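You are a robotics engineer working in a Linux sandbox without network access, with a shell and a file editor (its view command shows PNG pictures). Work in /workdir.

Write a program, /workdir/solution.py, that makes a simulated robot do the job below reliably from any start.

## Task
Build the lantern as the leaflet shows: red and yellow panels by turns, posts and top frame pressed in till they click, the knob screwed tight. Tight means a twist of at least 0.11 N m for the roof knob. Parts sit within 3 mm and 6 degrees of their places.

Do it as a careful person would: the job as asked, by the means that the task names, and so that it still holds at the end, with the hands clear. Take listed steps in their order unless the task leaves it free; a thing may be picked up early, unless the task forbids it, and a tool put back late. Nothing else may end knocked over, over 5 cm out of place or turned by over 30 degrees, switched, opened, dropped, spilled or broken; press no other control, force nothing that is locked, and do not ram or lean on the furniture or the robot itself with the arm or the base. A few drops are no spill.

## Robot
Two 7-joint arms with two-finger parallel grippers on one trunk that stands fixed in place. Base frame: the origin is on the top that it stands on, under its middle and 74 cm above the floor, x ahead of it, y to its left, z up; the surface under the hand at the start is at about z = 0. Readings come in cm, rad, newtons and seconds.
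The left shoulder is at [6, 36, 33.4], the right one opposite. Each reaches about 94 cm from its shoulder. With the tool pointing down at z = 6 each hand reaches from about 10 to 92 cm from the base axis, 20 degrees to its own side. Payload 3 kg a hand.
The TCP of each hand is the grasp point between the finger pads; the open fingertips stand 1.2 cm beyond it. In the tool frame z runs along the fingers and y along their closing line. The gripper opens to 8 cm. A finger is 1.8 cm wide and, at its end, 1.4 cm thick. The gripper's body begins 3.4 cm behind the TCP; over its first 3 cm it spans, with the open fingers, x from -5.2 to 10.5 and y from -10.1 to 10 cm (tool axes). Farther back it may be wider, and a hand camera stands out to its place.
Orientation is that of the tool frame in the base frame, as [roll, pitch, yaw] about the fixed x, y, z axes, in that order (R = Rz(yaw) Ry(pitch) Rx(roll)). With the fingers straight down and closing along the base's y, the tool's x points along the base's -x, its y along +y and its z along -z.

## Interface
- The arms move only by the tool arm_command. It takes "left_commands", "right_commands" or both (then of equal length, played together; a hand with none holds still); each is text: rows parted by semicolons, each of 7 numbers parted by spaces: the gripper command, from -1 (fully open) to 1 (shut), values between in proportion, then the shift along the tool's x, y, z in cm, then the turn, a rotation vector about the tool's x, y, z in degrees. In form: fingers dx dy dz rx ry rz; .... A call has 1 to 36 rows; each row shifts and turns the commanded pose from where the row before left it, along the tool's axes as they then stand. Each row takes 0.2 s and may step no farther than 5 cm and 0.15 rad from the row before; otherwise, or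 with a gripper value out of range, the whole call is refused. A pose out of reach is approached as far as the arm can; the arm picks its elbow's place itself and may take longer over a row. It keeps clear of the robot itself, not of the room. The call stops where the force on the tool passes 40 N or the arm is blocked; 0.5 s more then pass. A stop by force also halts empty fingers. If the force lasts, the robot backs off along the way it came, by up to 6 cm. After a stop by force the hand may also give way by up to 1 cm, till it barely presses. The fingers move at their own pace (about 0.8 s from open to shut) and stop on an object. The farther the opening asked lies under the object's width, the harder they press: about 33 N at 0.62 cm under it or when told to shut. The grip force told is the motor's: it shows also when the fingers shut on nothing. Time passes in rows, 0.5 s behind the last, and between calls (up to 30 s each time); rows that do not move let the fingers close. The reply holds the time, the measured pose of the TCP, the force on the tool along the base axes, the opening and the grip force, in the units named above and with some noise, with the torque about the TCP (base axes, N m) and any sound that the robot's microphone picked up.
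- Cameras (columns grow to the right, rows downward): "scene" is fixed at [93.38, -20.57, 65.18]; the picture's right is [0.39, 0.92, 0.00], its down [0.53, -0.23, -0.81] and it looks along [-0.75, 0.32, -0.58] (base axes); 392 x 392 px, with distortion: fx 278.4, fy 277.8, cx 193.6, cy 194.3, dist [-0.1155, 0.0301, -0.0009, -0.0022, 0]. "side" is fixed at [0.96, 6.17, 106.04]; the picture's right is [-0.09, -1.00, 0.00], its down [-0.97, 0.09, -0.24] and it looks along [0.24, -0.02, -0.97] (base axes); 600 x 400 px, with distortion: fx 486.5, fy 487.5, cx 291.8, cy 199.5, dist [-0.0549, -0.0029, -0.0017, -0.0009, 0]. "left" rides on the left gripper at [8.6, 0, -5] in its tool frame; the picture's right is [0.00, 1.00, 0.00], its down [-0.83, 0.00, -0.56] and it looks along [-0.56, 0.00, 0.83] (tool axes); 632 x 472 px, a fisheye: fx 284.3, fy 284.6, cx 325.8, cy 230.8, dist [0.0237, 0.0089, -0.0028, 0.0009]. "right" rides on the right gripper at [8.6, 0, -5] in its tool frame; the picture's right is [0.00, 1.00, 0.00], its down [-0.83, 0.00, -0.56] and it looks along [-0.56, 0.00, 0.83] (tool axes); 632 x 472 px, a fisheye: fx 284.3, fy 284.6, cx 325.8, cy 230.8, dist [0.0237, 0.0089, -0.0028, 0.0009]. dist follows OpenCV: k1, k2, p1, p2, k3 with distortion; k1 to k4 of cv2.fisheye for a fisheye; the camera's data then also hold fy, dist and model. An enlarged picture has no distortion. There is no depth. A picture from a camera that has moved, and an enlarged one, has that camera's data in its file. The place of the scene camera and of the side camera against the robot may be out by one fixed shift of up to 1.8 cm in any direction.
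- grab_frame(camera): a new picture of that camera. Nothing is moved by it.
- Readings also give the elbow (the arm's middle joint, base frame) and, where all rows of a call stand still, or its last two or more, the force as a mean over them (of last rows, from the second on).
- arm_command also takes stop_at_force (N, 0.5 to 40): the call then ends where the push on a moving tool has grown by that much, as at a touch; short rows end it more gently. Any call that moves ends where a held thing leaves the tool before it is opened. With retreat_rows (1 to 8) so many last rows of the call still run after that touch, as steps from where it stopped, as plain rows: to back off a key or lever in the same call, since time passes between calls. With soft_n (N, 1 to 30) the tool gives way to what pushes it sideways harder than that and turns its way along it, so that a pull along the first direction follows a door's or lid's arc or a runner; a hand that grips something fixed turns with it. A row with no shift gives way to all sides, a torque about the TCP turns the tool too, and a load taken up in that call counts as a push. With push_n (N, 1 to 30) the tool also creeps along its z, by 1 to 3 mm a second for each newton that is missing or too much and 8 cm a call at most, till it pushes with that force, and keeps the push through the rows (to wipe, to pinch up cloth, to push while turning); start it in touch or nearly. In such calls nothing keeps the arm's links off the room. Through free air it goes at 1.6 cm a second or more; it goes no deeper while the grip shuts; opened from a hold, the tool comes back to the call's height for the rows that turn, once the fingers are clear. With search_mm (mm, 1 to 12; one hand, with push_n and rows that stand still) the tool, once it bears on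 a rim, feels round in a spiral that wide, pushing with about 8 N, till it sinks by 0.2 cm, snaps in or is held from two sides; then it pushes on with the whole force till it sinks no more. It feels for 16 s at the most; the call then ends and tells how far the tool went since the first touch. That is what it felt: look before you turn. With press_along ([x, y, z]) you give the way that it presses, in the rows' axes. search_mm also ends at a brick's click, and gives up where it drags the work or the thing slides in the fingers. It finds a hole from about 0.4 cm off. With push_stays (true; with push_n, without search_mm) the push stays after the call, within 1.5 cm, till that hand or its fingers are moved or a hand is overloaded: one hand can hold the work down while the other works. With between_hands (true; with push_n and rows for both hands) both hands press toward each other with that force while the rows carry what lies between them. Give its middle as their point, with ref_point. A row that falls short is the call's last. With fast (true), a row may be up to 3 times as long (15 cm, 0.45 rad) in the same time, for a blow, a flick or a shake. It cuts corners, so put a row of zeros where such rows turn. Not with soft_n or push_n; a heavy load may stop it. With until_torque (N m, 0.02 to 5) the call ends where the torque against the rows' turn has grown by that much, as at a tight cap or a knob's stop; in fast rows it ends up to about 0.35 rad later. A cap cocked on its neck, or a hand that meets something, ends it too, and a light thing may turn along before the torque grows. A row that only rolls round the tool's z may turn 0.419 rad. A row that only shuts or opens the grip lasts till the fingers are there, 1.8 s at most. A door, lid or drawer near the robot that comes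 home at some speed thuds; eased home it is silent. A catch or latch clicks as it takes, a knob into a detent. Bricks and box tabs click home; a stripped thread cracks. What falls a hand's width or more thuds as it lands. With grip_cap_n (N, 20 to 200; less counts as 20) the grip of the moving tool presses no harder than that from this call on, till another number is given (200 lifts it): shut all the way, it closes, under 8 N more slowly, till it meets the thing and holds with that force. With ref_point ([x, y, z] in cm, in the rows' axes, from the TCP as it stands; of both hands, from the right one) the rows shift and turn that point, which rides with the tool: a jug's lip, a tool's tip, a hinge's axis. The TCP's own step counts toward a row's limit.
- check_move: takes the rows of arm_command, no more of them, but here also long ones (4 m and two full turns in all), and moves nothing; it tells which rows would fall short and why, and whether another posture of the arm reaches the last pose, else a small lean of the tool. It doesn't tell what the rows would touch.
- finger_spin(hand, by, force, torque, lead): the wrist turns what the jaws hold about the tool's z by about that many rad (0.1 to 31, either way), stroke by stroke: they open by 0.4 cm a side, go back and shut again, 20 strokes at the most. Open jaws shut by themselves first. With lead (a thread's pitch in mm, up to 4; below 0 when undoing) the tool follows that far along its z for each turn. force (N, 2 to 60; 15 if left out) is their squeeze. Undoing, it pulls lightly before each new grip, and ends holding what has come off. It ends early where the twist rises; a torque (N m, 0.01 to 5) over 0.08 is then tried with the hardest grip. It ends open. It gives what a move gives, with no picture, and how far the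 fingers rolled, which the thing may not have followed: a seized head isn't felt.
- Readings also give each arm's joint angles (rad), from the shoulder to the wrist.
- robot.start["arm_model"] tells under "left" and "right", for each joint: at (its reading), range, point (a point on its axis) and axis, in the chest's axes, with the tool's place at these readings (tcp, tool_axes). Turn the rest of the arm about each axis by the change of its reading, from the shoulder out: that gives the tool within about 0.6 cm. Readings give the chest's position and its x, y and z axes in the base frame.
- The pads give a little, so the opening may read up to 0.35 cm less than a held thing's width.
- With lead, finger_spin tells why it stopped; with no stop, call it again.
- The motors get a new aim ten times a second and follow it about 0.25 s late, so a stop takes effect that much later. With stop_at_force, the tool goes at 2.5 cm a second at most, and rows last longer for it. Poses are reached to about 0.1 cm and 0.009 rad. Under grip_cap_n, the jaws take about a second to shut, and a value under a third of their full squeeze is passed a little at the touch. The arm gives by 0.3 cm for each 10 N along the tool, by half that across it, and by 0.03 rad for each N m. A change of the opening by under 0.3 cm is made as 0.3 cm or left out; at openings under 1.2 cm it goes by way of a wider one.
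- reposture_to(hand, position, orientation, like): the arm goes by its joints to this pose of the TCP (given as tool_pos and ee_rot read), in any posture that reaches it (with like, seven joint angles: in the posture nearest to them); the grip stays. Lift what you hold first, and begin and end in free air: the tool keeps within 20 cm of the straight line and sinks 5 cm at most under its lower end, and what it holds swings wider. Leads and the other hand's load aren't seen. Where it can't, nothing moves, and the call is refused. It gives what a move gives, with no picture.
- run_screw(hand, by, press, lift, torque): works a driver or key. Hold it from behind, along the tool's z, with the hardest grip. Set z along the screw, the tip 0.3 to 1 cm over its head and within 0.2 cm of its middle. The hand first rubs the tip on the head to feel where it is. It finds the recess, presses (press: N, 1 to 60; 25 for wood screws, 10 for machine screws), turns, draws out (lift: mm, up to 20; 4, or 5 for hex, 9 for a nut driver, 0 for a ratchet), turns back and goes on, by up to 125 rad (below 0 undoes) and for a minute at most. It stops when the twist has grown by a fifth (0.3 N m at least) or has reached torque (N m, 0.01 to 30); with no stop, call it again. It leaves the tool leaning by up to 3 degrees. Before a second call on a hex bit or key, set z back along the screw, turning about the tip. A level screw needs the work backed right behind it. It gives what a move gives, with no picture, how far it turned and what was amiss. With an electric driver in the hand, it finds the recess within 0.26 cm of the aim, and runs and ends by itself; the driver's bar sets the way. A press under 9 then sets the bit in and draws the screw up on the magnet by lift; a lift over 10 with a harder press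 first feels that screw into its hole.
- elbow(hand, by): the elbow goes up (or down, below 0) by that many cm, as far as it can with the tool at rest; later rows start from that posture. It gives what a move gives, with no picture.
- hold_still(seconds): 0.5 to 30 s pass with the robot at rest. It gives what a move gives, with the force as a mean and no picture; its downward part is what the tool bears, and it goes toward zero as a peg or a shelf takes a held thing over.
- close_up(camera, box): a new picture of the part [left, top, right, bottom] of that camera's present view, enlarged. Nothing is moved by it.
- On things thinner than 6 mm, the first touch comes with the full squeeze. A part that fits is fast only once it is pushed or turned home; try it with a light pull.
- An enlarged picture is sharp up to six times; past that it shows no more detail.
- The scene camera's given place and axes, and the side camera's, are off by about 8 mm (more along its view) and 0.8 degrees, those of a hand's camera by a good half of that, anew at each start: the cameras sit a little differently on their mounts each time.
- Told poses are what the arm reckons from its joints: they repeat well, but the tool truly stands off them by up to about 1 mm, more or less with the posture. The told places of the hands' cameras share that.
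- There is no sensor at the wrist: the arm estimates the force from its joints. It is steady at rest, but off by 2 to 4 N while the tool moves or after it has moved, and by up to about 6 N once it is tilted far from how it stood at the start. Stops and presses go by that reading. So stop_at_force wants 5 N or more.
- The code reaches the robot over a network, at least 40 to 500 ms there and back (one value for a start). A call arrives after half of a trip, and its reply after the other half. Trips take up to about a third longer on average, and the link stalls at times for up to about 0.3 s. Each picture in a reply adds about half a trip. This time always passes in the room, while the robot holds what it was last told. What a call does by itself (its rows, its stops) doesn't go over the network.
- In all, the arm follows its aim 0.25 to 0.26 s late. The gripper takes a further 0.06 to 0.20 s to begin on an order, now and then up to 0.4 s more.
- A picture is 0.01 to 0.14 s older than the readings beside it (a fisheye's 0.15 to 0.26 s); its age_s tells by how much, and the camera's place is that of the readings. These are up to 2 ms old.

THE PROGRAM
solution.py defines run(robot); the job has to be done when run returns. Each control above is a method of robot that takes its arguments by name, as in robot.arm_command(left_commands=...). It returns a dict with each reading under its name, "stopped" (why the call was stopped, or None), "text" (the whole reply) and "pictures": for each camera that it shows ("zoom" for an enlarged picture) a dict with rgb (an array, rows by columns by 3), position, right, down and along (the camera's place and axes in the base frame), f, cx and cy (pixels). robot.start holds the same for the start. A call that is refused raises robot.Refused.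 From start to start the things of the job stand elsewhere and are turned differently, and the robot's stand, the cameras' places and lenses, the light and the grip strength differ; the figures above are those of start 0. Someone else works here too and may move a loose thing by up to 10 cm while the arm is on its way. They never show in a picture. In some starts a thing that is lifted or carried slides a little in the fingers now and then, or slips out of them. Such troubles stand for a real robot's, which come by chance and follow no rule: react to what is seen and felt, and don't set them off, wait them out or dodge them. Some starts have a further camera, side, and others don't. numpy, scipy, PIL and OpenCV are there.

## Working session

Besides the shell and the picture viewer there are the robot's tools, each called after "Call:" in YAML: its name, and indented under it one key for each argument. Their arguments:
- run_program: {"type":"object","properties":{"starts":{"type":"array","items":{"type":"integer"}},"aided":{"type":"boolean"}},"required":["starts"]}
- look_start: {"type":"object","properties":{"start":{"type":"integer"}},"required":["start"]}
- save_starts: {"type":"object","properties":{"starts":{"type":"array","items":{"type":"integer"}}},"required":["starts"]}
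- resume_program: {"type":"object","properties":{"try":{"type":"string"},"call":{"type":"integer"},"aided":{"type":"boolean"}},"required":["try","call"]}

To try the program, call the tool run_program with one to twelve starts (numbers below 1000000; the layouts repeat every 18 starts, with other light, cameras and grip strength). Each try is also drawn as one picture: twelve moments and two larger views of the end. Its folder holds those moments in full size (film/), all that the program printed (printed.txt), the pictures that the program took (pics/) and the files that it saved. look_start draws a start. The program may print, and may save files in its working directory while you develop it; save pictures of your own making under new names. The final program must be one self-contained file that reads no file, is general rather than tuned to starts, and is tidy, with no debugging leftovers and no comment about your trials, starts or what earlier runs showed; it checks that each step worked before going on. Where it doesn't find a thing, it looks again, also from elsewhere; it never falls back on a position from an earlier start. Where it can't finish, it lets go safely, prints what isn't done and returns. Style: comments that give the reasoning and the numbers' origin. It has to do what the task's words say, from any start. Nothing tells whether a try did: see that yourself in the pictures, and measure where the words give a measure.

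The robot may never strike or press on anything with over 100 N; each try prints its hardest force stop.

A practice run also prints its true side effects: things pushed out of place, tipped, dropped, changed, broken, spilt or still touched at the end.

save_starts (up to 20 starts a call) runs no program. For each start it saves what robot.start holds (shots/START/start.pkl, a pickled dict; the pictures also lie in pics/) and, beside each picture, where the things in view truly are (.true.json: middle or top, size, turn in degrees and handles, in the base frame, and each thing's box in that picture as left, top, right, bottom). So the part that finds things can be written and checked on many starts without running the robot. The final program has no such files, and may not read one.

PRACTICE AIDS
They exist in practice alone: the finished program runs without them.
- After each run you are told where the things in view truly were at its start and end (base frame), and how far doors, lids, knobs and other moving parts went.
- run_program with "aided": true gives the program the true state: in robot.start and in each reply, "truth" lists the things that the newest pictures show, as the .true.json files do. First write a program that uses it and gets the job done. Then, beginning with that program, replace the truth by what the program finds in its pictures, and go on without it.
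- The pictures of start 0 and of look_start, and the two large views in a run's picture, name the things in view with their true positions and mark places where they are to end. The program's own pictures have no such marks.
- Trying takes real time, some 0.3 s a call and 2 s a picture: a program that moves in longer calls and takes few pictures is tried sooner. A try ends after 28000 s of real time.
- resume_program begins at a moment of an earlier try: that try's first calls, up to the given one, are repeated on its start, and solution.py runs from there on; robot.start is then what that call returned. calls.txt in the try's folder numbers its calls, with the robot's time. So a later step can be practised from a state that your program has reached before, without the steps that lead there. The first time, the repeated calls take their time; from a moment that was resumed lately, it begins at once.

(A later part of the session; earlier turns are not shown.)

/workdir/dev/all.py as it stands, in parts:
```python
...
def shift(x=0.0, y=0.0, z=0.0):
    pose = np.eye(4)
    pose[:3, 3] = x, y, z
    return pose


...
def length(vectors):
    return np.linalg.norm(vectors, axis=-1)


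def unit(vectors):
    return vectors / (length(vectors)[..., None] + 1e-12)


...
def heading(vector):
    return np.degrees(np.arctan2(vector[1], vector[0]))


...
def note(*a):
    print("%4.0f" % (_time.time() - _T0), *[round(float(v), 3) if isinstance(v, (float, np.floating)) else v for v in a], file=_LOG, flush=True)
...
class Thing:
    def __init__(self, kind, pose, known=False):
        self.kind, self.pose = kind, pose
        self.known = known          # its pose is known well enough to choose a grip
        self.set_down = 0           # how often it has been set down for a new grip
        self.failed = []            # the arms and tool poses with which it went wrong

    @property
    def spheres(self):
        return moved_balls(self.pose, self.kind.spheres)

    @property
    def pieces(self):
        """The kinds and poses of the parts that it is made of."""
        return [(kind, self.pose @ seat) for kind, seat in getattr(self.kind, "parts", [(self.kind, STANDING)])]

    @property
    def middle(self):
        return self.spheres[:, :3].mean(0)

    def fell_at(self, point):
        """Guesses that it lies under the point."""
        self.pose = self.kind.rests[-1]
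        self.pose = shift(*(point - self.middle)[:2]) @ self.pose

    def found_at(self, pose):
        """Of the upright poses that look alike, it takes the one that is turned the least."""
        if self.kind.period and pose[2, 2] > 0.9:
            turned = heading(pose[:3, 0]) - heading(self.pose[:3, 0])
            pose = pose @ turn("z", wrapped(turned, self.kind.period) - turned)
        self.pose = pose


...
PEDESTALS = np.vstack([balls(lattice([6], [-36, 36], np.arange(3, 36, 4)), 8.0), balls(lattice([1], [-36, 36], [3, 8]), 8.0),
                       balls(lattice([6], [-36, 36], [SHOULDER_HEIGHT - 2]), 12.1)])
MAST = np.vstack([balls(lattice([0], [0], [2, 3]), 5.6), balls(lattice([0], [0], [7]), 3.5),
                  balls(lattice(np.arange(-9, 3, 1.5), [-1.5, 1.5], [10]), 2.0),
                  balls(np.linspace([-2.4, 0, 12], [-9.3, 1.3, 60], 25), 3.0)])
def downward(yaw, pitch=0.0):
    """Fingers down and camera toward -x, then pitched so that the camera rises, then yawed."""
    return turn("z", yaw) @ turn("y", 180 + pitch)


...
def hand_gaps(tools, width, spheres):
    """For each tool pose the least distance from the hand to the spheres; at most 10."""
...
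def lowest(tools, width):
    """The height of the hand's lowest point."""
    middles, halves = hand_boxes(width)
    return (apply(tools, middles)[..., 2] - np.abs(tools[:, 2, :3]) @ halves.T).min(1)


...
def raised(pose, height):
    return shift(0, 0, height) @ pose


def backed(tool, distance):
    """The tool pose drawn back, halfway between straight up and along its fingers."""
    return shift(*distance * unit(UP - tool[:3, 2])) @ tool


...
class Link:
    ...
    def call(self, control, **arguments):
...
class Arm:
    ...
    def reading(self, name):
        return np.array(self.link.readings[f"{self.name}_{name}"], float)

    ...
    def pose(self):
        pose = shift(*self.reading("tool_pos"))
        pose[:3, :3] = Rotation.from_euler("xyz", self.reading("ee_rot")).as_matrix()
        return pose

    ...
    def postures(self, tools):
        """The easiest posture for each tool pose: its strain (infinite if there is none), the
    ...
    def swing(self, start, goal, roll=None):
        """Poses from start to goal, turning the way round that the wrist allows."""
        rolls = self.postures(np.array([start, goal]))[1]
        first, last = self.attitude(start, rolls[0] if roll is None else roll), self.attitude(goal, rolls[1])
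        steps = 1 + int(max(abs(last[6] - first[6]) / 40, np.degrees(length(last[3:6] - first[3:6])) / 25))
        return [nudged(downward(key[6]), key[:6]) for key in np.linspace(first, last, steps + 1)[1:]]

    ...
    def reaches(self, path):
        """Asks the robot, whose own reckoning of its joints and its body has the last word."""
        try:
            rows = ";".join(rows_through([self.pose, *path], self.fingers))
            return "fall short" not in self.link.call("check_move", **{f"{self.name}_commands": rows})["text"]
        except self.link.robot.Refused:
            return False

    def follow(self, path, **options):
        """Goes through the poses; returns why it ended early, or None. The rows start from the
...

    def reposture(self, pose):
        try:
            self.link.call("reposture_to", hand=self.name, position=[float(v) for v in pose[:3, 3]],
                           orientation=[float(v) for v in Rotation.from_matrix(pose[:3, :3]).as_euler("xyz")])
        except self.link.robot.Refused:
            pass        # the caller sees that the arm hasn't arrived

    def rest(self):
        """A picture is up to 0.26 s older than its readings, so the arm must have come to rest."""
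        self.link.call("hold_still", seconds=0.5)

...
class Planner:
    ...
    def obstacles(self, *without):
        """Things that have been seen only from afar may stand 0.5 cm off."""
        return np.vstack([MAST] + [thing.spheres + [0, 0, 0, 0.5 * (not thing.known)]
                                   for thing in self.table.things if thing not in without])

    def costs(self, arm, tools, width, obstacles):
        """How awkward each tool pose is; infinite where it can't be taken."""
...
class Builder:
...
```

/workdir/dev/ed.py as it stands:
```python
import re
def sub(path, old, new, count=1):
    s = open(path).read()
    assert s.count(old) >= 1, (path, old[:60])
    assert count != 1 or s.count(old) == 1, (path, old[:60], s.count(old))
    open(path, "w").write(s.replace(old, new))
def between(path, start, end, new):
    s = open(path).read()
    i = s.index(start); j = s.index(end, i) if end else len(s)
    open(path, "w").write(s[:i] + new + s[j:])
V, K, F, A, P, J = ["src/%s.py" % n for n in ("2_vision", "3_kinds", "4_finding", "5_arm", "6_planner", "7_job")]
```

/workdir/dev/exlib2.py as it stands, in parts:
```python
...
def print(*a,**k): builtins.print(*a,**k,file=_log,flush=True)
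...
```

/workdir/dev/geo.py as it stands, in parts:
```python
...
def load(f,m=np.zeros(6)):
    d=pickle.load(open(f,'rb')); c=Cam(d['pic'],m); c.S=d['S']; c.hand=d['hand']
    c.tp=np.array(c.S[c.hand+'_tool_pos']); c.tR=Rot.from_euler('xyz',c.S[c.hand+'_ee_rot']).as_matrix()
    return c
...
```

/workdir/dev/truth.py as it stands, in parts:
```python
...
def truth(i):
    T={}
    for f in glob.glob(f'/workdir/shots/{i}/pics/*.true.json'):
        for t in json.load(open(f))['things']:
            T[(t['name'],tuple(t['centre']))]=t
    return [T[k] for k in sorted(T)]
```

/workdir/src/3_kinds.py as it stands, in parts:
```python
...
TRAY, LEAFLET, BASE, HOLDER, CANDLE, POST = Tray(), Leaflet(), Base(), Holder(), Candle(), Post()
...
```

```bash
cd /workdir; python3 - <<'EOF'
import pickle
TR=pickle.load(open('/workdir/dev/truth.pkl','rb'))
for l in range(18): print(l,[ (k[:8],[round(x,1) for x in v[0]['centre'][:2]]) for k,v in TR[l].items() if k in('lantern base','candle holder','battery candle')])
EOF
cat dev/build.py; head -c 1500 dev/probe1.txt; grep -h "another posture\|no clear" runs/032_start65/log.txt | head -3 | cut -c100-
```

```text
0 [('battery ', [10.7, 21.0]), ('candle h', [0.1, 24.0]), ('lantern ', [31.3, 5.1])]
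1 [('battery ', [17.7, 4.0]), ('candle h', [26.5, 2.2]), ('lantern ', [41.2, 0.1])]
2 [('battery ', [19.2, 1.2]), ('candle h', [14.5, 10.1]), ('lantern ', [36.3, 0.5])]
3 [('battery ', [46.9, 44.3]), ('candle h', [9.5, -3.6]), ('lantern ', [33.5, -0.4])]
4 [('battery ', [12.1, 11.4]), ('candle h', [25.1, -6.9]), ('lantern ', [39.3, -10.6])]
5 [('battery ', [18.2, 15.1]), ('candle h', [23.2, -9.7]), ('lantern ', [38.5, -10.5])]
6 [('battery ', [13.2, 25.3]), ('candle h', [60.6, 40.7]), ('lantern ', [35.8, 0.6])]
7 [('battery ', [16.8, -5.2]), ('candle h', [23.5, 42.8]), ('lantern ', [33.1, -4.9])]
8 [('battery ', [26.6, 27.6]), ('candle h', [10.4, 22.1]), ('lantern ', [33.8, 6.5])]
9 [('battery ', [12.9, -0.9]), ('candle h', [9.4, 20.1]), ('lantern ', [27.5, 5.7])]
10 [('battery ', [57.4, 30.0]), ('candle h', [32.1, 52.2]), ('lantern ', [30.5, 4.4])]
11 [('battery ', [18.7, 40.3]), ('candle h', [20.2, 13.4]), ('lantern ', [36.5, 5.5])]
12 [('battery ', [20.5, 5.9]), ('candle h', [5.0, 8.2]), ('lantern ', [32.5, -0.9])]
13 [('battery ', [20.0, -1.0]), ('candle h', [18.2, 17.8]), ('lantern ', [39.4, -6.1])]
14 [('battery ', [12.1, 8.0]), ('candle h', [57.1, 15.3]), ('lantern ', [35.4, -10.0])]
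15 [('battery ', [14.5, -0.6]), ('candle h', [30.0, 17.2]), ('lantern ', [36.5, -4.8])]
16 [('battery ', [14.7, 24.1]), ('candle h', [25.4, -2.7]), ('lantern ', [39.0, 0.0])]
17 [('battery ', [0.2, 11.6]), ('candle h', [42.5, 37.6]), ('lantern ', [27.8, -5.6])]
import glob,sys,pickle,re
# build.py [final | resume RUN CALL | extra.py]
a=sys.argv[1:]; dev=a[:1]!=['final']
parts=[open(f).read() for f in sorted(glob.glob('/workdir/src/*.py'))]
if dev: parts.insert(1,open('/workdir/src/0_dev.txt').read())
s='\n'.join(p.strip('\n')+'\n\n' for p in parts).rstrip('\n')+'\n'
if not dev: s=''.join(l for l in s.splitlines(True) if '#DEV' not in l)
if a[:1]==['resume']:
    d=glob.glob('/workdir/runs/'+a[1]+'*')[0]; cp=pickle.load(open(f'{d}/cp{int(a[2]):04d}.pkl','rb'))
    pic=pickle.load(open('/workdir/shots/0/start.pkl','rb'))
    s+='''
_CP = %r
def _restore(robot):
    K = {k.name: k for k in (TRAY, LEAFLET, BASE, HOLDER, CANDLE, POST, RED, YELLOW, FRAME, ROOF, KNOB)}
    start = dict(_CP["readings"]); start.update(robot.start); start["pictures"] = {h: robot.grab_frame(camera=h)["pictures"][h] for h in ("left", "right")}
    class R:
        def __getattr__(s, n): return start if n == "start" else getattr(robot, n)
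    b = Builder(R()); t = b.table; b.link.count = _CP["count"] + 2; b.link.pictures = 2
    K["lantern"] = Lantern(tuple((K[n], np.array(p)) for n, p in _CP["parts"]))
    for n, p, known, sd in _CP["things"]:
        t.things.append(Thing(K[n], np.array(p), known)); t.things[-1].set_down = sd
    t.lantern = t.of(K["lantern"])[0]; t.stands = {K[n]: list(np.array(v)) for n, v in _CP["stands"].items()}; t.stands[YELLOW] = t.stands[RED]
    b.planner.busy = set()
    for arm, (m, c, f, busy) in zip(b.arms, _CP["arms"]):
        arm.mount, arm.table, arm.fingers = np.array(m), np.array(c), f
        if busy: b.planner.busy.add(arm)
    return b
def run(robot):
    b = _restore(robot); left = %d
    try:
        for kind, seats in STEPS:
            for _ in range(b.missing().count(kind.name)):
                if left: b.install(kind, seats); left -= 1
    except Unfinished as r: print("Stopped", r)
    b.finish()
'''%(cp,int(a[3]) if len(a)>3 and a[3].isdigit() else 99)
if a and a[-1].endswith('.py'): s+=open(a[-1]).read()
open('/workdir/solution.py','w').write(s); compile(s,'solution.py','exec'); print(len(s.splitlines()),'lines')
go left [40, 40, 30]   [39.94, 39.97, 29.94] [3.14, 0.0, 2.094] F [-0.8, -0.5, -0.5] w 7.99 0.0 None 2.2 []
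go right [40, -36, 30]   [39.89, -36.0, 29.97] [3.141, 0.003, -2.089] F [-0.6, 1.9, -0.4] w 7.99 0.0 None 4.7 []
   [39.98, -36.02, 29.94] [3.141, 0.0, -2.094] F [-0.6, 1.8, -0.5] w 3.0 0.1 None 6.1 []
right [17.5, -31.5, 10.6] camera up cols lean -90..90
15 b- b- b- b- b- b- b- 
30 j- b- b- b- j- j- b- 
45 j- b- j- j- OK b- b- 
60 j- j- b- b- OK b- b- 
80 b- b- b- OK OK b- b- 
19.761488914489746
right [17.5, -31.5, 10.6] camera low cols lean -90..90
15 b- b- b- b- b- b- b- 
30 j- b- b- b- b- b- b- 
45 j- b- b- b- OK b- b- 
60 j- b- b- b- OK b- b- 
80 b- b- b- OK OK b- b- 
24.06506085395813
   [39.98, -36.02, 29.94] [3.141, 0.0, -2.094] F [-0.5, 1.8, -0.4] w 3.0 0.0 None 16.5 []
right [17.5, -41.5, 10.6] camera up cols lean -90..90
15 j- j- b- b- b- b- b- 
30 j- b- j- b- b- b- b- 
45 b- OK OK OK j- b- b- 
60 b- OK OK OK b- b- b- 
80 b- OK OK OK b- b- j- 
16.56315851211548
right [17.5, -41.5, 10.6] camera low cols lean -90..90
15 j- j+ b+ b+ b- b- j- 
30 j- j- b- b- b- b- j- 
45 b- OK OK OK b- b- j- 
60 b- OK OK OK b- b- j- 
80 b- OK OK OK b- b- j- 
21.10847020149231
   [40.01, 39.99, 29.93] [3.14, 0.0, 2.094] F [-0.5, -0.9, 0.0] w 3.03 0.2 None 27.5 []
left [19.4, 40.5, 10.8] camera up cols lean -90..90
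15 b- b- b- b- j- j+ j- 
30 b- b- b- b- OK b- j- 
45 b- b- j+ OK OK OK b- 
60 b- j- OK OK OK OK b- 
80 b- b- OK OK OK OK b- 
15.922350883483887
left [19.4, 40.5, 10.8] cleft hand would fall short: row 7, 8, 9 (row 7: the arm would meet the robot's body; short by 2.3 cm and 0.0 rad; another posture of the arm reaches the last pose)
 right hand would fall short: row 8, 10 (row 8: the arm would meet the other arm; short by 5.8 cm and 0.0 rad; no clear posture reaches the last pose from here)
 right hand would fall short: row 9, 10, 11, 12 (row 9: the arm would meet the other arm; short by 5.2 cm and 0.0 rad; no clear posture reaches the last pose from here)
```

```bash
cd /workdir; cat > /tmp/e5.py <<'EOF'
exec(open("dev/ed.py").read())
between(A, "    def reposture(self, pose):", "    def rest(self):", '''    @property
    def twisted(self):
        """Passing near its own shoulder, the arm swings its elbow out sideways and leaves it there."""
        return abs(self.reading("joint angles")[2]) > 0.6

    def reposture(self, pose):
        """Goes to the pose by the joints, ending with the elbow up. The hand has to be high in free air."""
        facing = -self.side * np.radians(heading(pose[:3, 3] - self.shoulder))
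        like = [facing, 0.0, 0.0, 2.3, 0.0, 1.0, self.postures(pose[None])[1][0]]
        try:
            self.link.call("reposture_to", hand=self.name, position=[float(v) for v in pose[:3, 3]],
                           orientation=[float(v) for v in Rotation.from_matrix(pose[:3, :3]).as_euler("xyz")],
                           like=[float(v) for v in like])
        except self.link.robot.Refused as refusal:
            note("   reposture refused", refusal)  #DEV
            pass        # the caller sees that the arm hasn't arrived

''')
EOF
python3 /tmp/e5.py; cat > /tmp/probe2.py <<'EOF'

def run(robot):
    b = Builder(robot); pl = b.planner
    base = [o for o in robot.start["truth"] if "base" in o["name"]][0]["centre"]
    task = int(np.argmin([length(np.array(base[:2]) - p) for p in ([41.2, 0.1], [36.3, 0.5], [33.5, -0.4], [39.3, -10.6])]))
    point, width = (((0.1, 24.0, 2.7), 5.7), ((18.7, 40.3, 4.3), 4.8))[task // 2]
    arm, other = b.arms[::(1, -1)[task % 2]]
    b.table.things = [Thing(HOLDER, shift(200, 0, 0), True), Thing(POST, shift(200, 0, 0), True)]
    for a in b.arms: a.follow([raised(a.pose, max(0, 37 - a.pose[2, 3]))])
    other.reposture(shift(32, 64 * other.side, 38) @ downward(45 * other.side))
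    arm.reposture(shift(45, 22 * arm.side, 36) @ downward(-45 * arm.side))
    note(task, point, arm.name, arm.reading("joint angles"), other.reading("joint angles"))
    out = []
    def ask(path):
        if arm.reaches(path): return "OK", ""
        t = arm.link.readings["text"]
        return ("b" if "robot's body" in t else "o" if "other arm" in t else "j" if "joint" in t else "p") + ("+" if "another posture" in t else "-"), t
    for flip in (0, 1):
      for lean in (0, 10, 20, 30, 40, 50, 60, 70):
        row = []
        for h in range(-180, 180, 15):
            tool = shift(*point) @ (downward(h + 180, lean) if flip == 0 else downward(h, -lean))
            tool[2, 3] += max(0, 0.1 - lowest(tool[None], width)[0])
            if tool[2, 3] > point[2] + 0.8 or hand_gaps(tool[None], width, PEDESTALS * [1, 1, 1, 0.85])[0] < 0 or hand_gaps(tool[None], width, MAST)[0] < 0: row.append("  . "); continue
            strain = arm.postures(tool[None])[0][0]
            if not np.isfinite(strain): row.append("  x "); continue
            look = backed(tool, 7); res = []
            def via(back): return [*arm.swing(arm.pose, back[-1], arm.reading("joint angles")[6]), *back[-2::-1], look, tool]
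            def outside(p, z):
                o = p.copy(); o[:3, 3] = np.clip(p[0, 3], 32, 52), arm.side * np.clip(arm.side * p[1, 3], -18, 66), z; return o
            radial = unit((tool[:3, 3] - [6, 36, 0]) * [1, 1, 0])
            far = shift(*radial * 8) @ look
            variants = [[raised(look, 26 - look[2, 3]), outside(look, 26)], [raised(look, 5), outside(look, 26)], [look @ shift(0, 0, -12), outside(look @ shift(0, 0, -12), 26)],
                        [far, raised(far, 26 - far[2, 3]), outside(far, 26)], [look, outside(look, look[2, 3])]]
            for k, v in enumerate(variants):
                r, t = ask(via(v)); res.append((r, t))
                if r[-1] == "-" and k > 0 and res[0][0][-1] == "-": break
            oks = [k for k, (r, _) in enumerate(res) if r == "OK"]
            row.append("%4s" % ("".join(map(str, oks))[:4] if oks else res[0][0]))
            out.append((flip, lean, h, tool, strain, pl.costs(arm, tool[None], width, pl.obstacles())[0], res))
        note("%s %2d" % ("up  " if flip == 0 else "low ", lean), "|".join(row))
        _pickle.dump(out, open("probe.pkl", "wb"))
    note("       ", "|".join("%4d" % h for h in range(-180, 180, 15)))
EOF
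python3 dev/build.py /tmp/probe2.py
```

```text
2151 lines
```

Call:
run_program:
  starts: [1,2,3,4]
  aided: true

```text
start 1: the program ran to its end; ended at 19 s after 76 calls; force stops 0; side effects: none; picture: runs/033_start1/film.png
truly, at the start (base frame, cm): lantern base middle [41.2, 0.1, 1.2], turned -82.0 degrees; candle holder middle [26.5, 2.2, 1.4], turned -157.0 degrees; battery candle middle [17.7, 4.0, 3.5], turned 140.0 degrees; fish panel middle [28.3, 37.6, 6.1], turned -90.0 degrees; blossom panel middle [36.9, 37.6, 6.1], turned -90.0 degrees; fish panel middle [32.5, 37.6, 6.1], turned -90.0 degrees; blossom panel middle [41.1, 37.7, 6.1], turned -90.0 degrees; fish panel middle [45.3, 37.7, 6.1], turned -90.0 degrees; blossom panel middle [49.3, 37.7, 6.1], turned -90.0 degrees; lantern roof middle [34.3, -23.0, 2.9], turned -118.0 degrees; lantern post middle [27.5, -36.5, 6.7], turned -90.0 degrees; lantern post middle [31.7, -36.5, 6.7], turned -90.0 degrees; lantern post middle [35.9, -36.5, 6.7], turned -90.0 degrees; lantern post middle [40.1, -36.5, 6.7], turned -90.0 degrees; lantern post middle [44.3, -36.5, 6.7], turned -90.0 degrees; lantern post middle [48.5, -36.5, 6.7], turned -90.0 degrees
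truly, at the end (base frame, cm): lantern base middle [41.2, 0.1, 1.2], turned -82.0 degrees; candle holder middle [26.5, 2.2, 1.4], turned -157.0 degrees; battery candle middle [17.7, 4.0, 3.5], turned 140.0 degrees; fish panel middle [28.3, 37.6, 6.1], turned -90.0 degrees; blossom panel middle [36.9, 37.6, 6.1], turned -90.0 degrees; fish panel middle [32.5, 37.6, 6.1], turned -90.0 degrees; blossom panel middle [41.1, 37.7, 6.1], turned -90.0 degrees; fish panel middle [45.3, 37.7, 6.1], turned -90.0 degrees; blossom panel middle [49.3, 37.7, 6.1], turned -90.0 degrees; lantern roof middle [34.3, -23.0, 2.9], turned -118.0 degrees; lantern post middle [27.5, -36.5, 6.7], turned -90.0 degrees; lantern post middle [31.7, -36.5, 6.7], turned -90.0 degrees; lantern post middle [35.9, -36.5, 6.7], turned -90.0 degrees; lantern post middle [40.1, -36.5, 6.7], turned -90.0 degrees; lantern post middle [44.3, -36.5, 6.7], turned -90.0 degrees; lantern post middle [48.5, -36.5, 6.7], turned -90.0 degrees

start 2: the program ran to its end; ended at 18 s after 90 calls; force stops 0; side effects: none; picture: runs/033_start2/film.png
truly, at the start (base frame, cm): lantern base middle [36.3, 0.5, 1.2], turned -87.0 degrees; candle holder middle [14.5, 10.1, 1.4], turned -153.0 degrees; battery candle middle [19.2, 1.2, 3.5], turned 47.0 degrees; fish panel middle [24.4, 35.5, 6.1], turned -90.0 degrees; blossom panel middle [33.1, 35.5, 6.1], turned -90.0 degrees; fish panel middle [28.6, 35.5, 6.1], turned -90.0 degrees; blossom panel middle [37.3, 35.5, 6.1], turned -90.0 degrees; fish panel middle [41.5, 35.5, 6.1], turned -90.0 degrees; blossom panel middle [45.4, 35.5, 6.1], turned -90.0 degrees; lantern roof middle [35.2, -21.5, 2.9], turned -92.0 degrees;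 lantern post middle [20.6, -35.2, 6.7], turned -92.0 degrees; lantern post middle [24.8, -35.4, 6.7], turned -92.0 degrees; lantern post middle [29.0, -35.6, 6.7], turned -92.0 degrees; lantern post middle [33.2, -35.7, 6.7], turned -92.0 degrees; lantern post middle [37.4, -35.9, 6.7], turned -92.0 degrees; lantern post middle [41.6, -36.1, 6.7], turned -92.0 degrees
truly, at the end (base frame, cm): lantern base middle [36.3, 0.5, 1.2], turned -87.0 degrees; candle holder middle [14.5, 10.1, 1.4], turned -153.0 degrees; battery candle middle [19.2, 1.2, 3.5], turned 47.0 degrees; fish panel middle [24.4, 35.5, 6.1], turned -90.0 degrees; blossom panel middle [33.1, 35.5, 6.1], turned -90.0 degrees; fish panel middle [28.6, 35.5, 6.1], turned -90.0 degrees; blossom panel middle [37.3, 35.5, 6.1], turned -90.0 degrees; fish panel middle [41.5, 35.5, 6.1], turned -90.0 degrees; blossom panel middle [45.4, 35.5, 6.1], turned -90.0 degrees; lantern roof middle [35.2, -21.5, 2.9], turned -92.0 degrees; lantern post middle [20.6, -35.2, 6.7], turned -92.0 degrees; lantern post middle [24.8, -35.4, 6.7], turned -92.0 degrees; lantern post middle [29.0, -35.6, 6.7], turned -92.0 degrees; lantern post middle [33.2, -35.7, 6.7], turned -92.0 degrees; lantern post middle [37.4, -35.9, 6.7], turned -92.0 degrees; lantern post middle [41.6, -36.1, 6.7], turned -92.0 degrees

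start 3: the program ran to its end; ended at 79 s after 161 calls; force stops 0; side effects: none; picture: runs/033_start3/film.png
truly, at the start (base frame, cm): lantern base middle [33.5, -0.4, 1.2], turned -92.0 degrees; candle holder middle [9.5, -3.6, 1.4], turned -133.0 degrees; battery candle middle [46.9, 44.3, 3.5], turned 135.0 degrees; fish panel middle [23.0, 35.3, 6.1], turned -91.0 degrees; blossom panel middle [31.7, 35.2, 6.1], turned -91.0 degrees; fish panel middle [27.2, 35.2, 6.1], turned -91.0 degrees; blossom panel middle [35.9, 35.1, 6.1], turned -91.0 degrees; fish panel middle [40.1, 35.1, 6.1], turned -91.0 degrees; blossom panel middle [44.0, 35.0, 6.1], turned -91.0 degrees; lantern roof middle [36.5, -22.2, 2.9], turned -90.0 degrees; lantern post middle [22.5, -36.5, 6.7], turned -90.0 degrees; lantern post middle [26.7, -36.5, 6.7], turned -90.0 degrees; lantern post middle [30.9, -36.5, 6.7], turned -90.0 degrees; lantern post middle [35.1, -36.5, 6.7], turned -90.0 degrees; lantern post middle [39.3, -36.5, 6.7], turned -90.0 degrees; lantern post middle [43.5, -36.5, 6.7], turned -90.0 degrees
truly, at the end (base frame, cm): lantern base middle [33.5, -0.4, 1.2], turned -92.0 degrees; candle holder middle [9.5, -3.6, 1.4], turned -133.0 degrees; battery candle middle [46.9, 44.3, 3.5], turned 135.0 degrees; blossom panel middle [31.7, 35.2, 6.1], turned -91.0 degrees; fish panel middle [27.2, 35.2, 6.1], turned -91.0 degrees; blossom panel middle [35.9, 35.1, 6.1], turned -91.0 degrees; fish panel middle [40.1, 35.1, 6.1], turned -91.0 degrees; blossom panel middle [44.0, 35.0, 6.1], turned -91.0 degrees; lantern roof middle [36.5, -22.2, 2.9], turned -90.0 degrees; lantern post middle [22.5, -36.5, 6.7], turned -90.0 degrees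; lantern post middle [26.7, -36.5, 6.7], turned -90.0 degrees; lantern post middle [30.9, -36.5, 6.7], turned -90.0 degrees; lantern post middle [35.1, -36.5, 6.7], turned -90.0 degrees; lantern post middle [39.3, -36.5, 6.7], turned -90.0 degrees; lantern post middle [43.5, -36.5, 6.7], turned -90.0 degrees; top frame middle [37.3, 21.0, 4.0], turned -109.0 degrees

start 4: the program ran to its end; ended at 21 s after 93 calls; force stops 0; side effects: none; picture: runs/033_start4/film.png
truly, at the start (base frame, cm): lantern base middle [39.3, -10.6, 1.2], turned -90.0 degrees; candle holder middle [25.1, -6.9, 1.4], turned 20.0 degrees; battery candle middle [12.1, 11.4, 3.5], turned -128.0 degrees; fish panel middle [29.4, 25.5, 6.1], turned -90.0 degrees; blossom panel middle [38.0, 25.5, 6.1], turned -90.0 degrees; fish panel middle [33.6, 25.5, 6.1], turned -90.0 degrees; blossom panel middle [42.2, 25.5, 6.1], turned -90.0 degrees; fish panel middle [46.4, 25.5, 6.1], turned -90.0 degrees; blossom panel middle [50.4, 25.5, 6.1], turned -90.0 degrees; lantern roof middle [41.5, -32.2, 2.9], turned -90.0 degrees; lantern post middle [27.5, -46.5, 6.7], turned -90.0 degrees; lantern post middle [31.7, -46.5, 6.7], turned -90.0 degrees; lantern post middle [35.9, -46.5, 6.7], turned -90.0 degrees; lantern post middle [40.1, -46.5, 6.7], turned -90.0 degrees; lantern post middle [44.3, -46.5, 6.7], turned -90.0 degrees; lantern post middle [48.5, -46.5, 6.7], turned -90.0 degrees
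truly, at the end (base frame, cm): lantern base middle [39.3, -10.6, 1.2], turned -90.0 degrees; candle holder middle [25.1, -6.9, 1.4], turned 20.0 degrees; battery candle middle [12.1, 11.4, 3.5], turned -128.0 degrees; fish panel middle [29.4, 25.5, 6.1], turned -90.0 degrees; blossom panel middle [38.0, 25.5, 6.1], turned -90.0 degrees; fish panel middle [33.6, 25.5, 6.1], turned -90.0 degrees; blossom panel middle [42.2, 25.5, 6.1], turned -90.0 degrees; fish panel middle [46.4, 25.5, 6.1], turned -90.0 degrees; blossom panel middle [50.4, 25.5, 6.1], turned -90.0 degrees; lantern roof middle [41.5, -32.2, 2.9], turned -90.0 degrees; lantern post middle [27.5, -46.5, 6.7], turned -90.0 degrees; lantern post middle [31.7, -46.5, 6.7], turned -90.0 degrees; lantern post middle [35.9, -46.5, 6.7], turned -90.0 degrees; lantern post middle [40.1, -46.5, 6.7], turned -90.0 degrees; lantern post middle [44.3, -46.5, 6.7], turned -90.0 degrees; lantern post middle [48.5, -46.5, 6.7], turned -90.0 degrees
```

```bash
cd /workdir; ls src dev; wc -l src/*; for i in 1 2 3 4; do echo == $i; cat runs/033_start$i/log.txt | cut -c1-200 | head -40; done
```

```text
dev:
all.py
build.py
cal.pkl
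collect.py
ed.py
exlib.py
exlib2.py
geo.py
kin.py
lg.py
lg.sh
m1.py
m2.py
m3.py
m4.py
m5.py
m6.py
m7.py
m8.py
m9.py
mont.py
mount0r.npy
mount16l.npy
mount16r.npy
probe1.txt
rf.py
stops.pkl
t1.py
t2.py
t3.py
t4.py
t5.py
t6.py
t7.py
t8.py
t9.py
truth.pkl
truth.py
v1.py
v2.py
v3.py
worlds.pkl

src:
0_dev.txt
1_geometry.py
2_vision.py
3_kinds.py
4_finding.py
5_arm.py
6_planner.py
7_job.py
    37 src/0_dev.txt
   121 src/1_geometry.py
   252 src/2_vision.py
   275 src/3_kinds.py
   230 src/4_finding.py
   278 src/5_arm.py
   344 src/6_planner.py
   565 src/7_job.py
  2102 total
== 1
   4 0 (0.1, 24.0, 2.7) left [ 0.328 -0.429  0.016  2.44   0.007  1.127 -0.45 ] [-0.826 -0.548  0.003  2.484  0.     1.206 -0.035]
   4 up    0   . |  . |  . |  x |  . |  . |  x |  . |  . |  . |  . |  . |  . |  . |  . |  . |  . |  . |  . |  . |  . |  . |  . |  . 
   4 up   10   . |  . |  . |  . |  . |  . |  . |  . |  . |  . |  . |  . |  . |  . |  . |  . |  . |  . |  . |  . |  . |  . |  . |  . 
   4 up   20   . |  . |  . |  . |  . |  . |  . |  . |  . |  . |  . |  . |  . |  . |  . |  . |  . |  . |  . |  . |  . |  . |  . |  . 
   4 up   30   . |  . |  . |  . |  . |  . |  . |  . |  . |  . |  . |  . |  . |  . |  x |  . |  . |  . |  . |  . |  x |  . |  . |  . 
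  12 up   40   . |  . |  . |  . |  . |  . |  . |  . |  . |  . |  . |  . |  . |  . |  b-|  b-|  b-|  b-|  b-|  b-|  b-|  . |  . |  . 
  21 up   50   . |  . |  . |  . |  . |  . |  . |  . |  . |  . |  . |  . |  . |  . |  j-|  b-|  b-|  b-|  b-|  b-|  b-|  . |  . |  . 
  30 up   60   . |  . |  . |  . |  . |  . |  . |  . |  . |  . |  . |  . |  . |  . |  b-|  b-|  b-|  b-|  b-|  b-|  b-|  b-|  . |  . 
  43 up   70   . |  . |  . |  . |  . |  . |  . |  . |  . |  . |  . |  . |  . |  j-|  b-|  b-|  b-|  b-|  b-|  b-|  b-|  b-|  . |  . 
  43 low   0   . |  . |  . |  . |  . |  . |  . |  . |  . |  . |  . |  . |  . |  . |  . |  x |  . |  . |  x |  . |  . |  . |  . |  . 
  43 low  10   . |  . |  . |  . |  . |  . |  . |  . |  . |  . |  . |  . |  . |  . |  . |  x |  x |  x |  x |  x |  . |  . |  . |  . 
  43 low  20   . |  . |  . |  . |  . |  . |  . |  . |  . |  . |  . |  . |  . |  . |  . |  x |  x |  x |  x |  x |  x |  . |  . |  . 
  49 low  30   . |  . |  . |  . |  . |  . |  . |  . |  . |  . |  . |  . |  . |  . |  j-|  j-|  b-|  b-|  b-|  x |  x |  . |  . |  . 
  49 low  40   . |  . |  . |  . |  . |  . |  . |  . |  . |  . |  . |  . |  . |  . |  . |  . |  . |  . |  . |  . |  . |  . |  . |  . 
  49 low  50   . |  . |  . |  . |  . |  . |  . |  . |  . |  . |  . |  . |  . |  . |  . |  . |  . |  . |  . |  . |  . |  . |  . |  . 
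  49 low  60   . |  . |  . |  . |  . |  . |  . |  . |  . |  . |  . |  . |  . |  . |  . |  . |  . |  . |  . |  . |  . |  . |  . |  . 
  49 low  70   . |  . |  . |  . |  . |  . |  . |  . |  . |  . |  . |  . |  . |  . |  . |  . |  . |  . |  . |  . |  . |  . |  . |  . 
  49         -180|-165|-150|-135|-120|-105| -90| -75| -60| -45| -30| -15|   0|  15|  30|  45|  60|  75|  90| 105| 120| 135| 150| 165
== 2
   4 1 (0.1, 24.0, 2.7) right [ 0.335 -0.431  0.009  2.442  0.005  1.129 -0.447] [-0.824 -0.546  0.002  2.482  0.     1.21  -0.038]
   8 up    0   . |  . |  . |  o-|  . |  . |  o-|  . |  . |  . |  . |  . |  . |  . |  . |  . |  . |  . |  . |  . |  . |  . |  . |  . 
   8 up   10   . |  . |  . |  . |  . |  . |  . |  . |  . |  . |  . |  . |  . |  . |  . |  . |  . |  . |  . |  . |  . |  . |  . |  . 
   8 up   20   . |  . |  . |  . |  . |  . |  . |  . |  . |  . |  . |  . |  . |  . |  . |  . |  . |  . |  . |  . |  . |  . |  . |  . 
  11 up   30   . |  . |  . |  . |  . |  . |  . |  . |  . |  . |  . |  . |  . |  . |  o-|  . |  . |  . |  . |  . |  o-|  . |  . |  . 
  20 up   40   . |  . |  . |  . |  . |  . |  . |  . |  . |  . |  . |  . |  . |  . |  o-|  o-|  o-|  o-|  x |  o-|  o-|  . |  . |  . 
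  27 up   50   . |  . |  . |  . |  . |  . |  . |  . |  . |  . |  . |  . |  . |  . |  o-|  o-|  b-|  x |  x |  x |  o-|  . |  . |  . 
  32 up   60   . |  . |  . |  . |  . |  . |  . |  . |  . |  . |  . |  . |  . |  . |  o-|  b-|  j-|  x |  x |  x |  x |  o-|  . |  . 
  40 up   70   . |  . |  . |  . |  . |  . |  . |  . |  . |  . |  . |  . |  . |  o-|  o-|  b-|  j-|  x |  x |  x |  x |  b-|  . |  . 
  43 low   0   . |  . |  . |  . |  . |  . |  . |  . |  . |  . |  . |  . |  . |  . |  . |  o-|  . |  . |  o-|  . |  . |  . |  . |  . 
  50 low  10   . |  . |  . |  . |  . |  . |  . |  . |  . |  . |  . |  . |  . |  . |  . |  o-|  o-|  o-|  o-|  o-|  . |  . |  . |  . 
  60 low  20   . |  . |  . |  . |  . |  . |  . |  . |  . |  . |  . |  . |  . |  . |  . |  o-|  o-|  o-|  o-|  o-|  o-|  . |  . |  . 
  71 low  30   . |  . |  . |  . |  . |  . |  . |  . |  . |  . |  . |  . |  . |  . |  o-|  o-|  o-|  o-|  o-|  o-|  o-|  . |  . |  . 
  71 low  40   . |  . |  . |  . |  . |  . |  . |  . |  . |  . |  . |  . |  . |  . |  . |  . |  . |  . |  . |  . |  . |  . |  . |  . 
  71 low  50   . |  . |  . |  . |  . |  . |  . |  . |  . |  . |  . |  . |  . |  . |  . |  . |  . |  . |  . |  . |  . |  . |  . |  . 
  71 low  60   . |  . |  . |  . |  . |  . |  . |  . |  . |  . |  . |  . |  . |  . |  . |  . |  . |  . |  . |  . |  . |  . |  . |  . 
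  71 low  70   . |  . |  . |  . |  . |  . |  . |  . |  . |  . |  . |  . |  . |  . |  . |  . |  . |  . |  . |  . |  . |  . |  . |  . 
  71         -180|-165|-150|-135|-120|-105| -90| -75| -60| -45| -30| -15|   0|  15|  30|  45|  60|  75|  90| 105| 120| 135| 150| 165
== 3
   5 2 (18.7, 40.3, 4.3) left [ 0.342 -0.429  0.005  2.44  -0.002  1.131 -0.442] [-0.827 -0.546  0.003  2.482  0.     1.208 -0.042]
   5 up    0   . |  . |  . |  . |  x |  . |  . |  . |  . |  . |  . |  x |  x |  x |  x |  x |  x |  . |  . |  . |  . |  . |  . |  . 
   5 up   10   . |  . |  . |  . |  x |  . |  . |  . |  . |  . |  . |  . |  . |  . |  . |  . |  . |  . |  . |  . |  . |  . |  x |  . 
   5 up   20   . |  . |  . |  . |  x |  x |  . |  . |  . |  . |  . |  . |  . |  . |  . |  . |  . |  . |  . |  . |  . |  . |  x |  . 
   5 up   30   . |  . |  . |  . |  x |  x |  . |  . |  . |  . |  . |  . |  . |  . |  . |  . |  . |  . |  . |  . |  . |  . |  x |  x 
  17 up   40   j-|  b-|  b-|  b-|  b-|  b-|  . |  . |  . |  . |  . |  . |  . |  . |  . |  . |  . |  . |  . |  . |  . |  b-|  b-|  b-
  29 up   50 0123|0123|0123|0123|  b-|  b-|  . |  . |  . |  . |  . |  . |  . |  . |  . |  . |  . |  . |  . |  . |  . |  b-|  b-|  b-
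  47 up   60 0123|0123|0123|0123|  b-|  b-|  b-|  . |  . |  . |  . |  . |  . |  . |  . |  . |  . |  . |  . |  . |  . |  b-|  b-|  b-
  63 up   70 0123|0123|0123|0123|  b-|  b-|  b-|  . |  . |  . |  . |  . |  . |  . |  . |  . |  . |  . |  . |  . |  . |  b-|  b-|  b-
  63 low   0   x |  x |  x |  x |  x |  . |  . |  . |  . |  . |  . |  . |  . |  . |  . |  . |  x |  . |  . |  . |  . |  . |  . |  x 
  63 low  10   x |  x |  x |  x |  x |  . |  . |  . |  . |  . |  . |  . |  . |  . |  . |  . |  . |  . |  . |  . |  . |  . |  x |  x 
  63 low  20   x |  x |  x |  x |  x |  x |  . |  . |  . |  . |  . |  . |  . |  . |  . |  . |  . |  . |  . |  . |  . |  . |  x |  x 
  75 low  30   b+|  b+|  b+|  x |  x |  x |  . |  . |  . |  . |  . |  . |  . |  . |  . |  . |  . |  . |  . |  . |  . |  . |  x |  x 
  95 low  40 1234|0123|0123|0123|  b-|  b-|  . |  . |  . |  . |  . |  . |  . |  . |  . |  . |  . |  . |  . |  . |  . |  b-|  b-|  b-
  95 low  50   . |  . |  . |  . |  . |  . |  . |  . |  . |  . |  . |  . |  . |  . |  . |  . |  . |  . |  . |  . |  . |  . |  . |  . 
  95 low  60   . |  . |  . |  . |  . |  . |  . |  . |  . |  . |  . |  . |  . |  . |  . |  . |  . |  . |  . |  . |  . |  . |  . |  . 
  95 low  70   . |  . |  . |  . |  . |  . |  . |  . |  . |  . |  . |  . |  . |  . |  . |  . |  . |  . |  . |  . |  . |  . |  . |  . 
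  95         -180|-165|-150|-135|-120|-105| -90| -75| -60| -45| -30| -15|   0|  15|  30|  45|  60|  75|  90| 105| 120| 135| 150| 165
== 4
   4 3 (18.7, 40.3, 4.3) right [ 0.332 -0.433  0.012  2.442  0.007  1.129 -0.447] [-0.826 -0.55   0.003  2.485  0.002  1.204 -0.04 ]
  15 up    0   . |  . |  . |  . |  o-|  . |  . |  . |  . |  . |  . |  o-|  o-|  o-|  o-|  o-|  o-|  . |  . |  . |  . |  . |  . |  . 
  16 up   10   . |  . |  . |  . |  x |  . |  . |  . |  . |  . |  . |  . |  . |  . |  . |  . |  . |  . |  . |  . |  . |  . |  o-|  . 
  17 up   20   . |  . |  . |  . |  x |  x |  . |  . |  . |  . |  . |  . |  . |  . |  . |  . |  . |  . |  . |  . |  . |  . |  o-|  . 
  20 up   30   . |  . |  . |  . |  x |  x |  . |  . |  . |  . |  . |  . |  . |  . |  . |  . |  . |  . |  . |  . |  . |  . |  o-|  o-
  23 up   40   x |  x |  x |  x |  x |  x |  . |  . |  . |  . |  . |  . |  . |  . |  . |  . |  . |  . |  . |  . |  . |  o-|  b-|  b-
  27 up   50   x |  x |  x |  x |  x |  x |  . |  . |  . |  . |  . |  . |  . |  . |  . |  . |  . |  . |  . |  . |  . |  o-|  b-|  b-
  31 up   60   x |  x |  x |  x |  x |  x |  x |  . |  . |  . |  . |  . |  . |  . |  . |  . |  . |  . |  . |  . |  . |  b-|  b-|  b-
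  34 up   70   x |  x |  x |  x |  x |  x |  x |  . |  . |  . |  . |  . |  . |  . |  . |  . |  . |  . |  . |  . |  . |  b-|  b-|  x 
  44 low   0   o-|  o-|  o-|  o-|  o-|  . |  . |  . |  . |  . |  . |  . |  . |  . |  . |  . |  o-|  . |  . |  . |  . |  . |  . |  o-
  52 low  10   o-|  o-|  p-|  x |  x |  . |  . |  . |  . |  . |  . |  . |  . |  . |  . |  . |  . |  . |  . |  . |  . |  . |  o-|  o-
  57 low  20   o-|  x |  x |  x |  x |  x |  . |  . |  . |  . |  . |  . |  . |  . |  . |  . |  . |  . |  . |  . |  . |  . |  o-|  o-
  63 low  30   p+|  x |  x |  x |  x |  x |  . |  . |  . |  . |  . |  . |  . |  . |  . |  . |  . |  . |  . |  . |  . |  . |  o-|  o-
  68 low  40   x |  x |  x |  x |  x |  x |  . |  . |  . |  . |  . |  . |  . |  . |  . |  . |  . |  . |  . |  . |  . |  o-|  b-|  b-
  68 low  50   . |  . |  . |  . |  . |  . |  . |  . |  . |  . |  . |  . |  . |  . |  . |  . |  . |  . |  . |  . |  . |  . |  . |  . 
  68 low  60   . |  . |  . |  . |  . |  . |  . |  . |  . |  . |  . |  . |  . |  . |  . |  . |  . |  . |  . |  . |  . |  . |  . |  . 
  68 low  70   . |  . |  . |  . |  . |  . |  . |  . |  . |  . |  . |  . |  . |  . |  . |  . |  . |  . |  . |  . |  . |  . |  . |  . 
  68         -180|-165|-150|-135|-120|-105| -90| -75| -60| -45| -30| -15|   0|  15|  30|  45|  60|  75|  90| 105| 120| 135| 150| 165
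```

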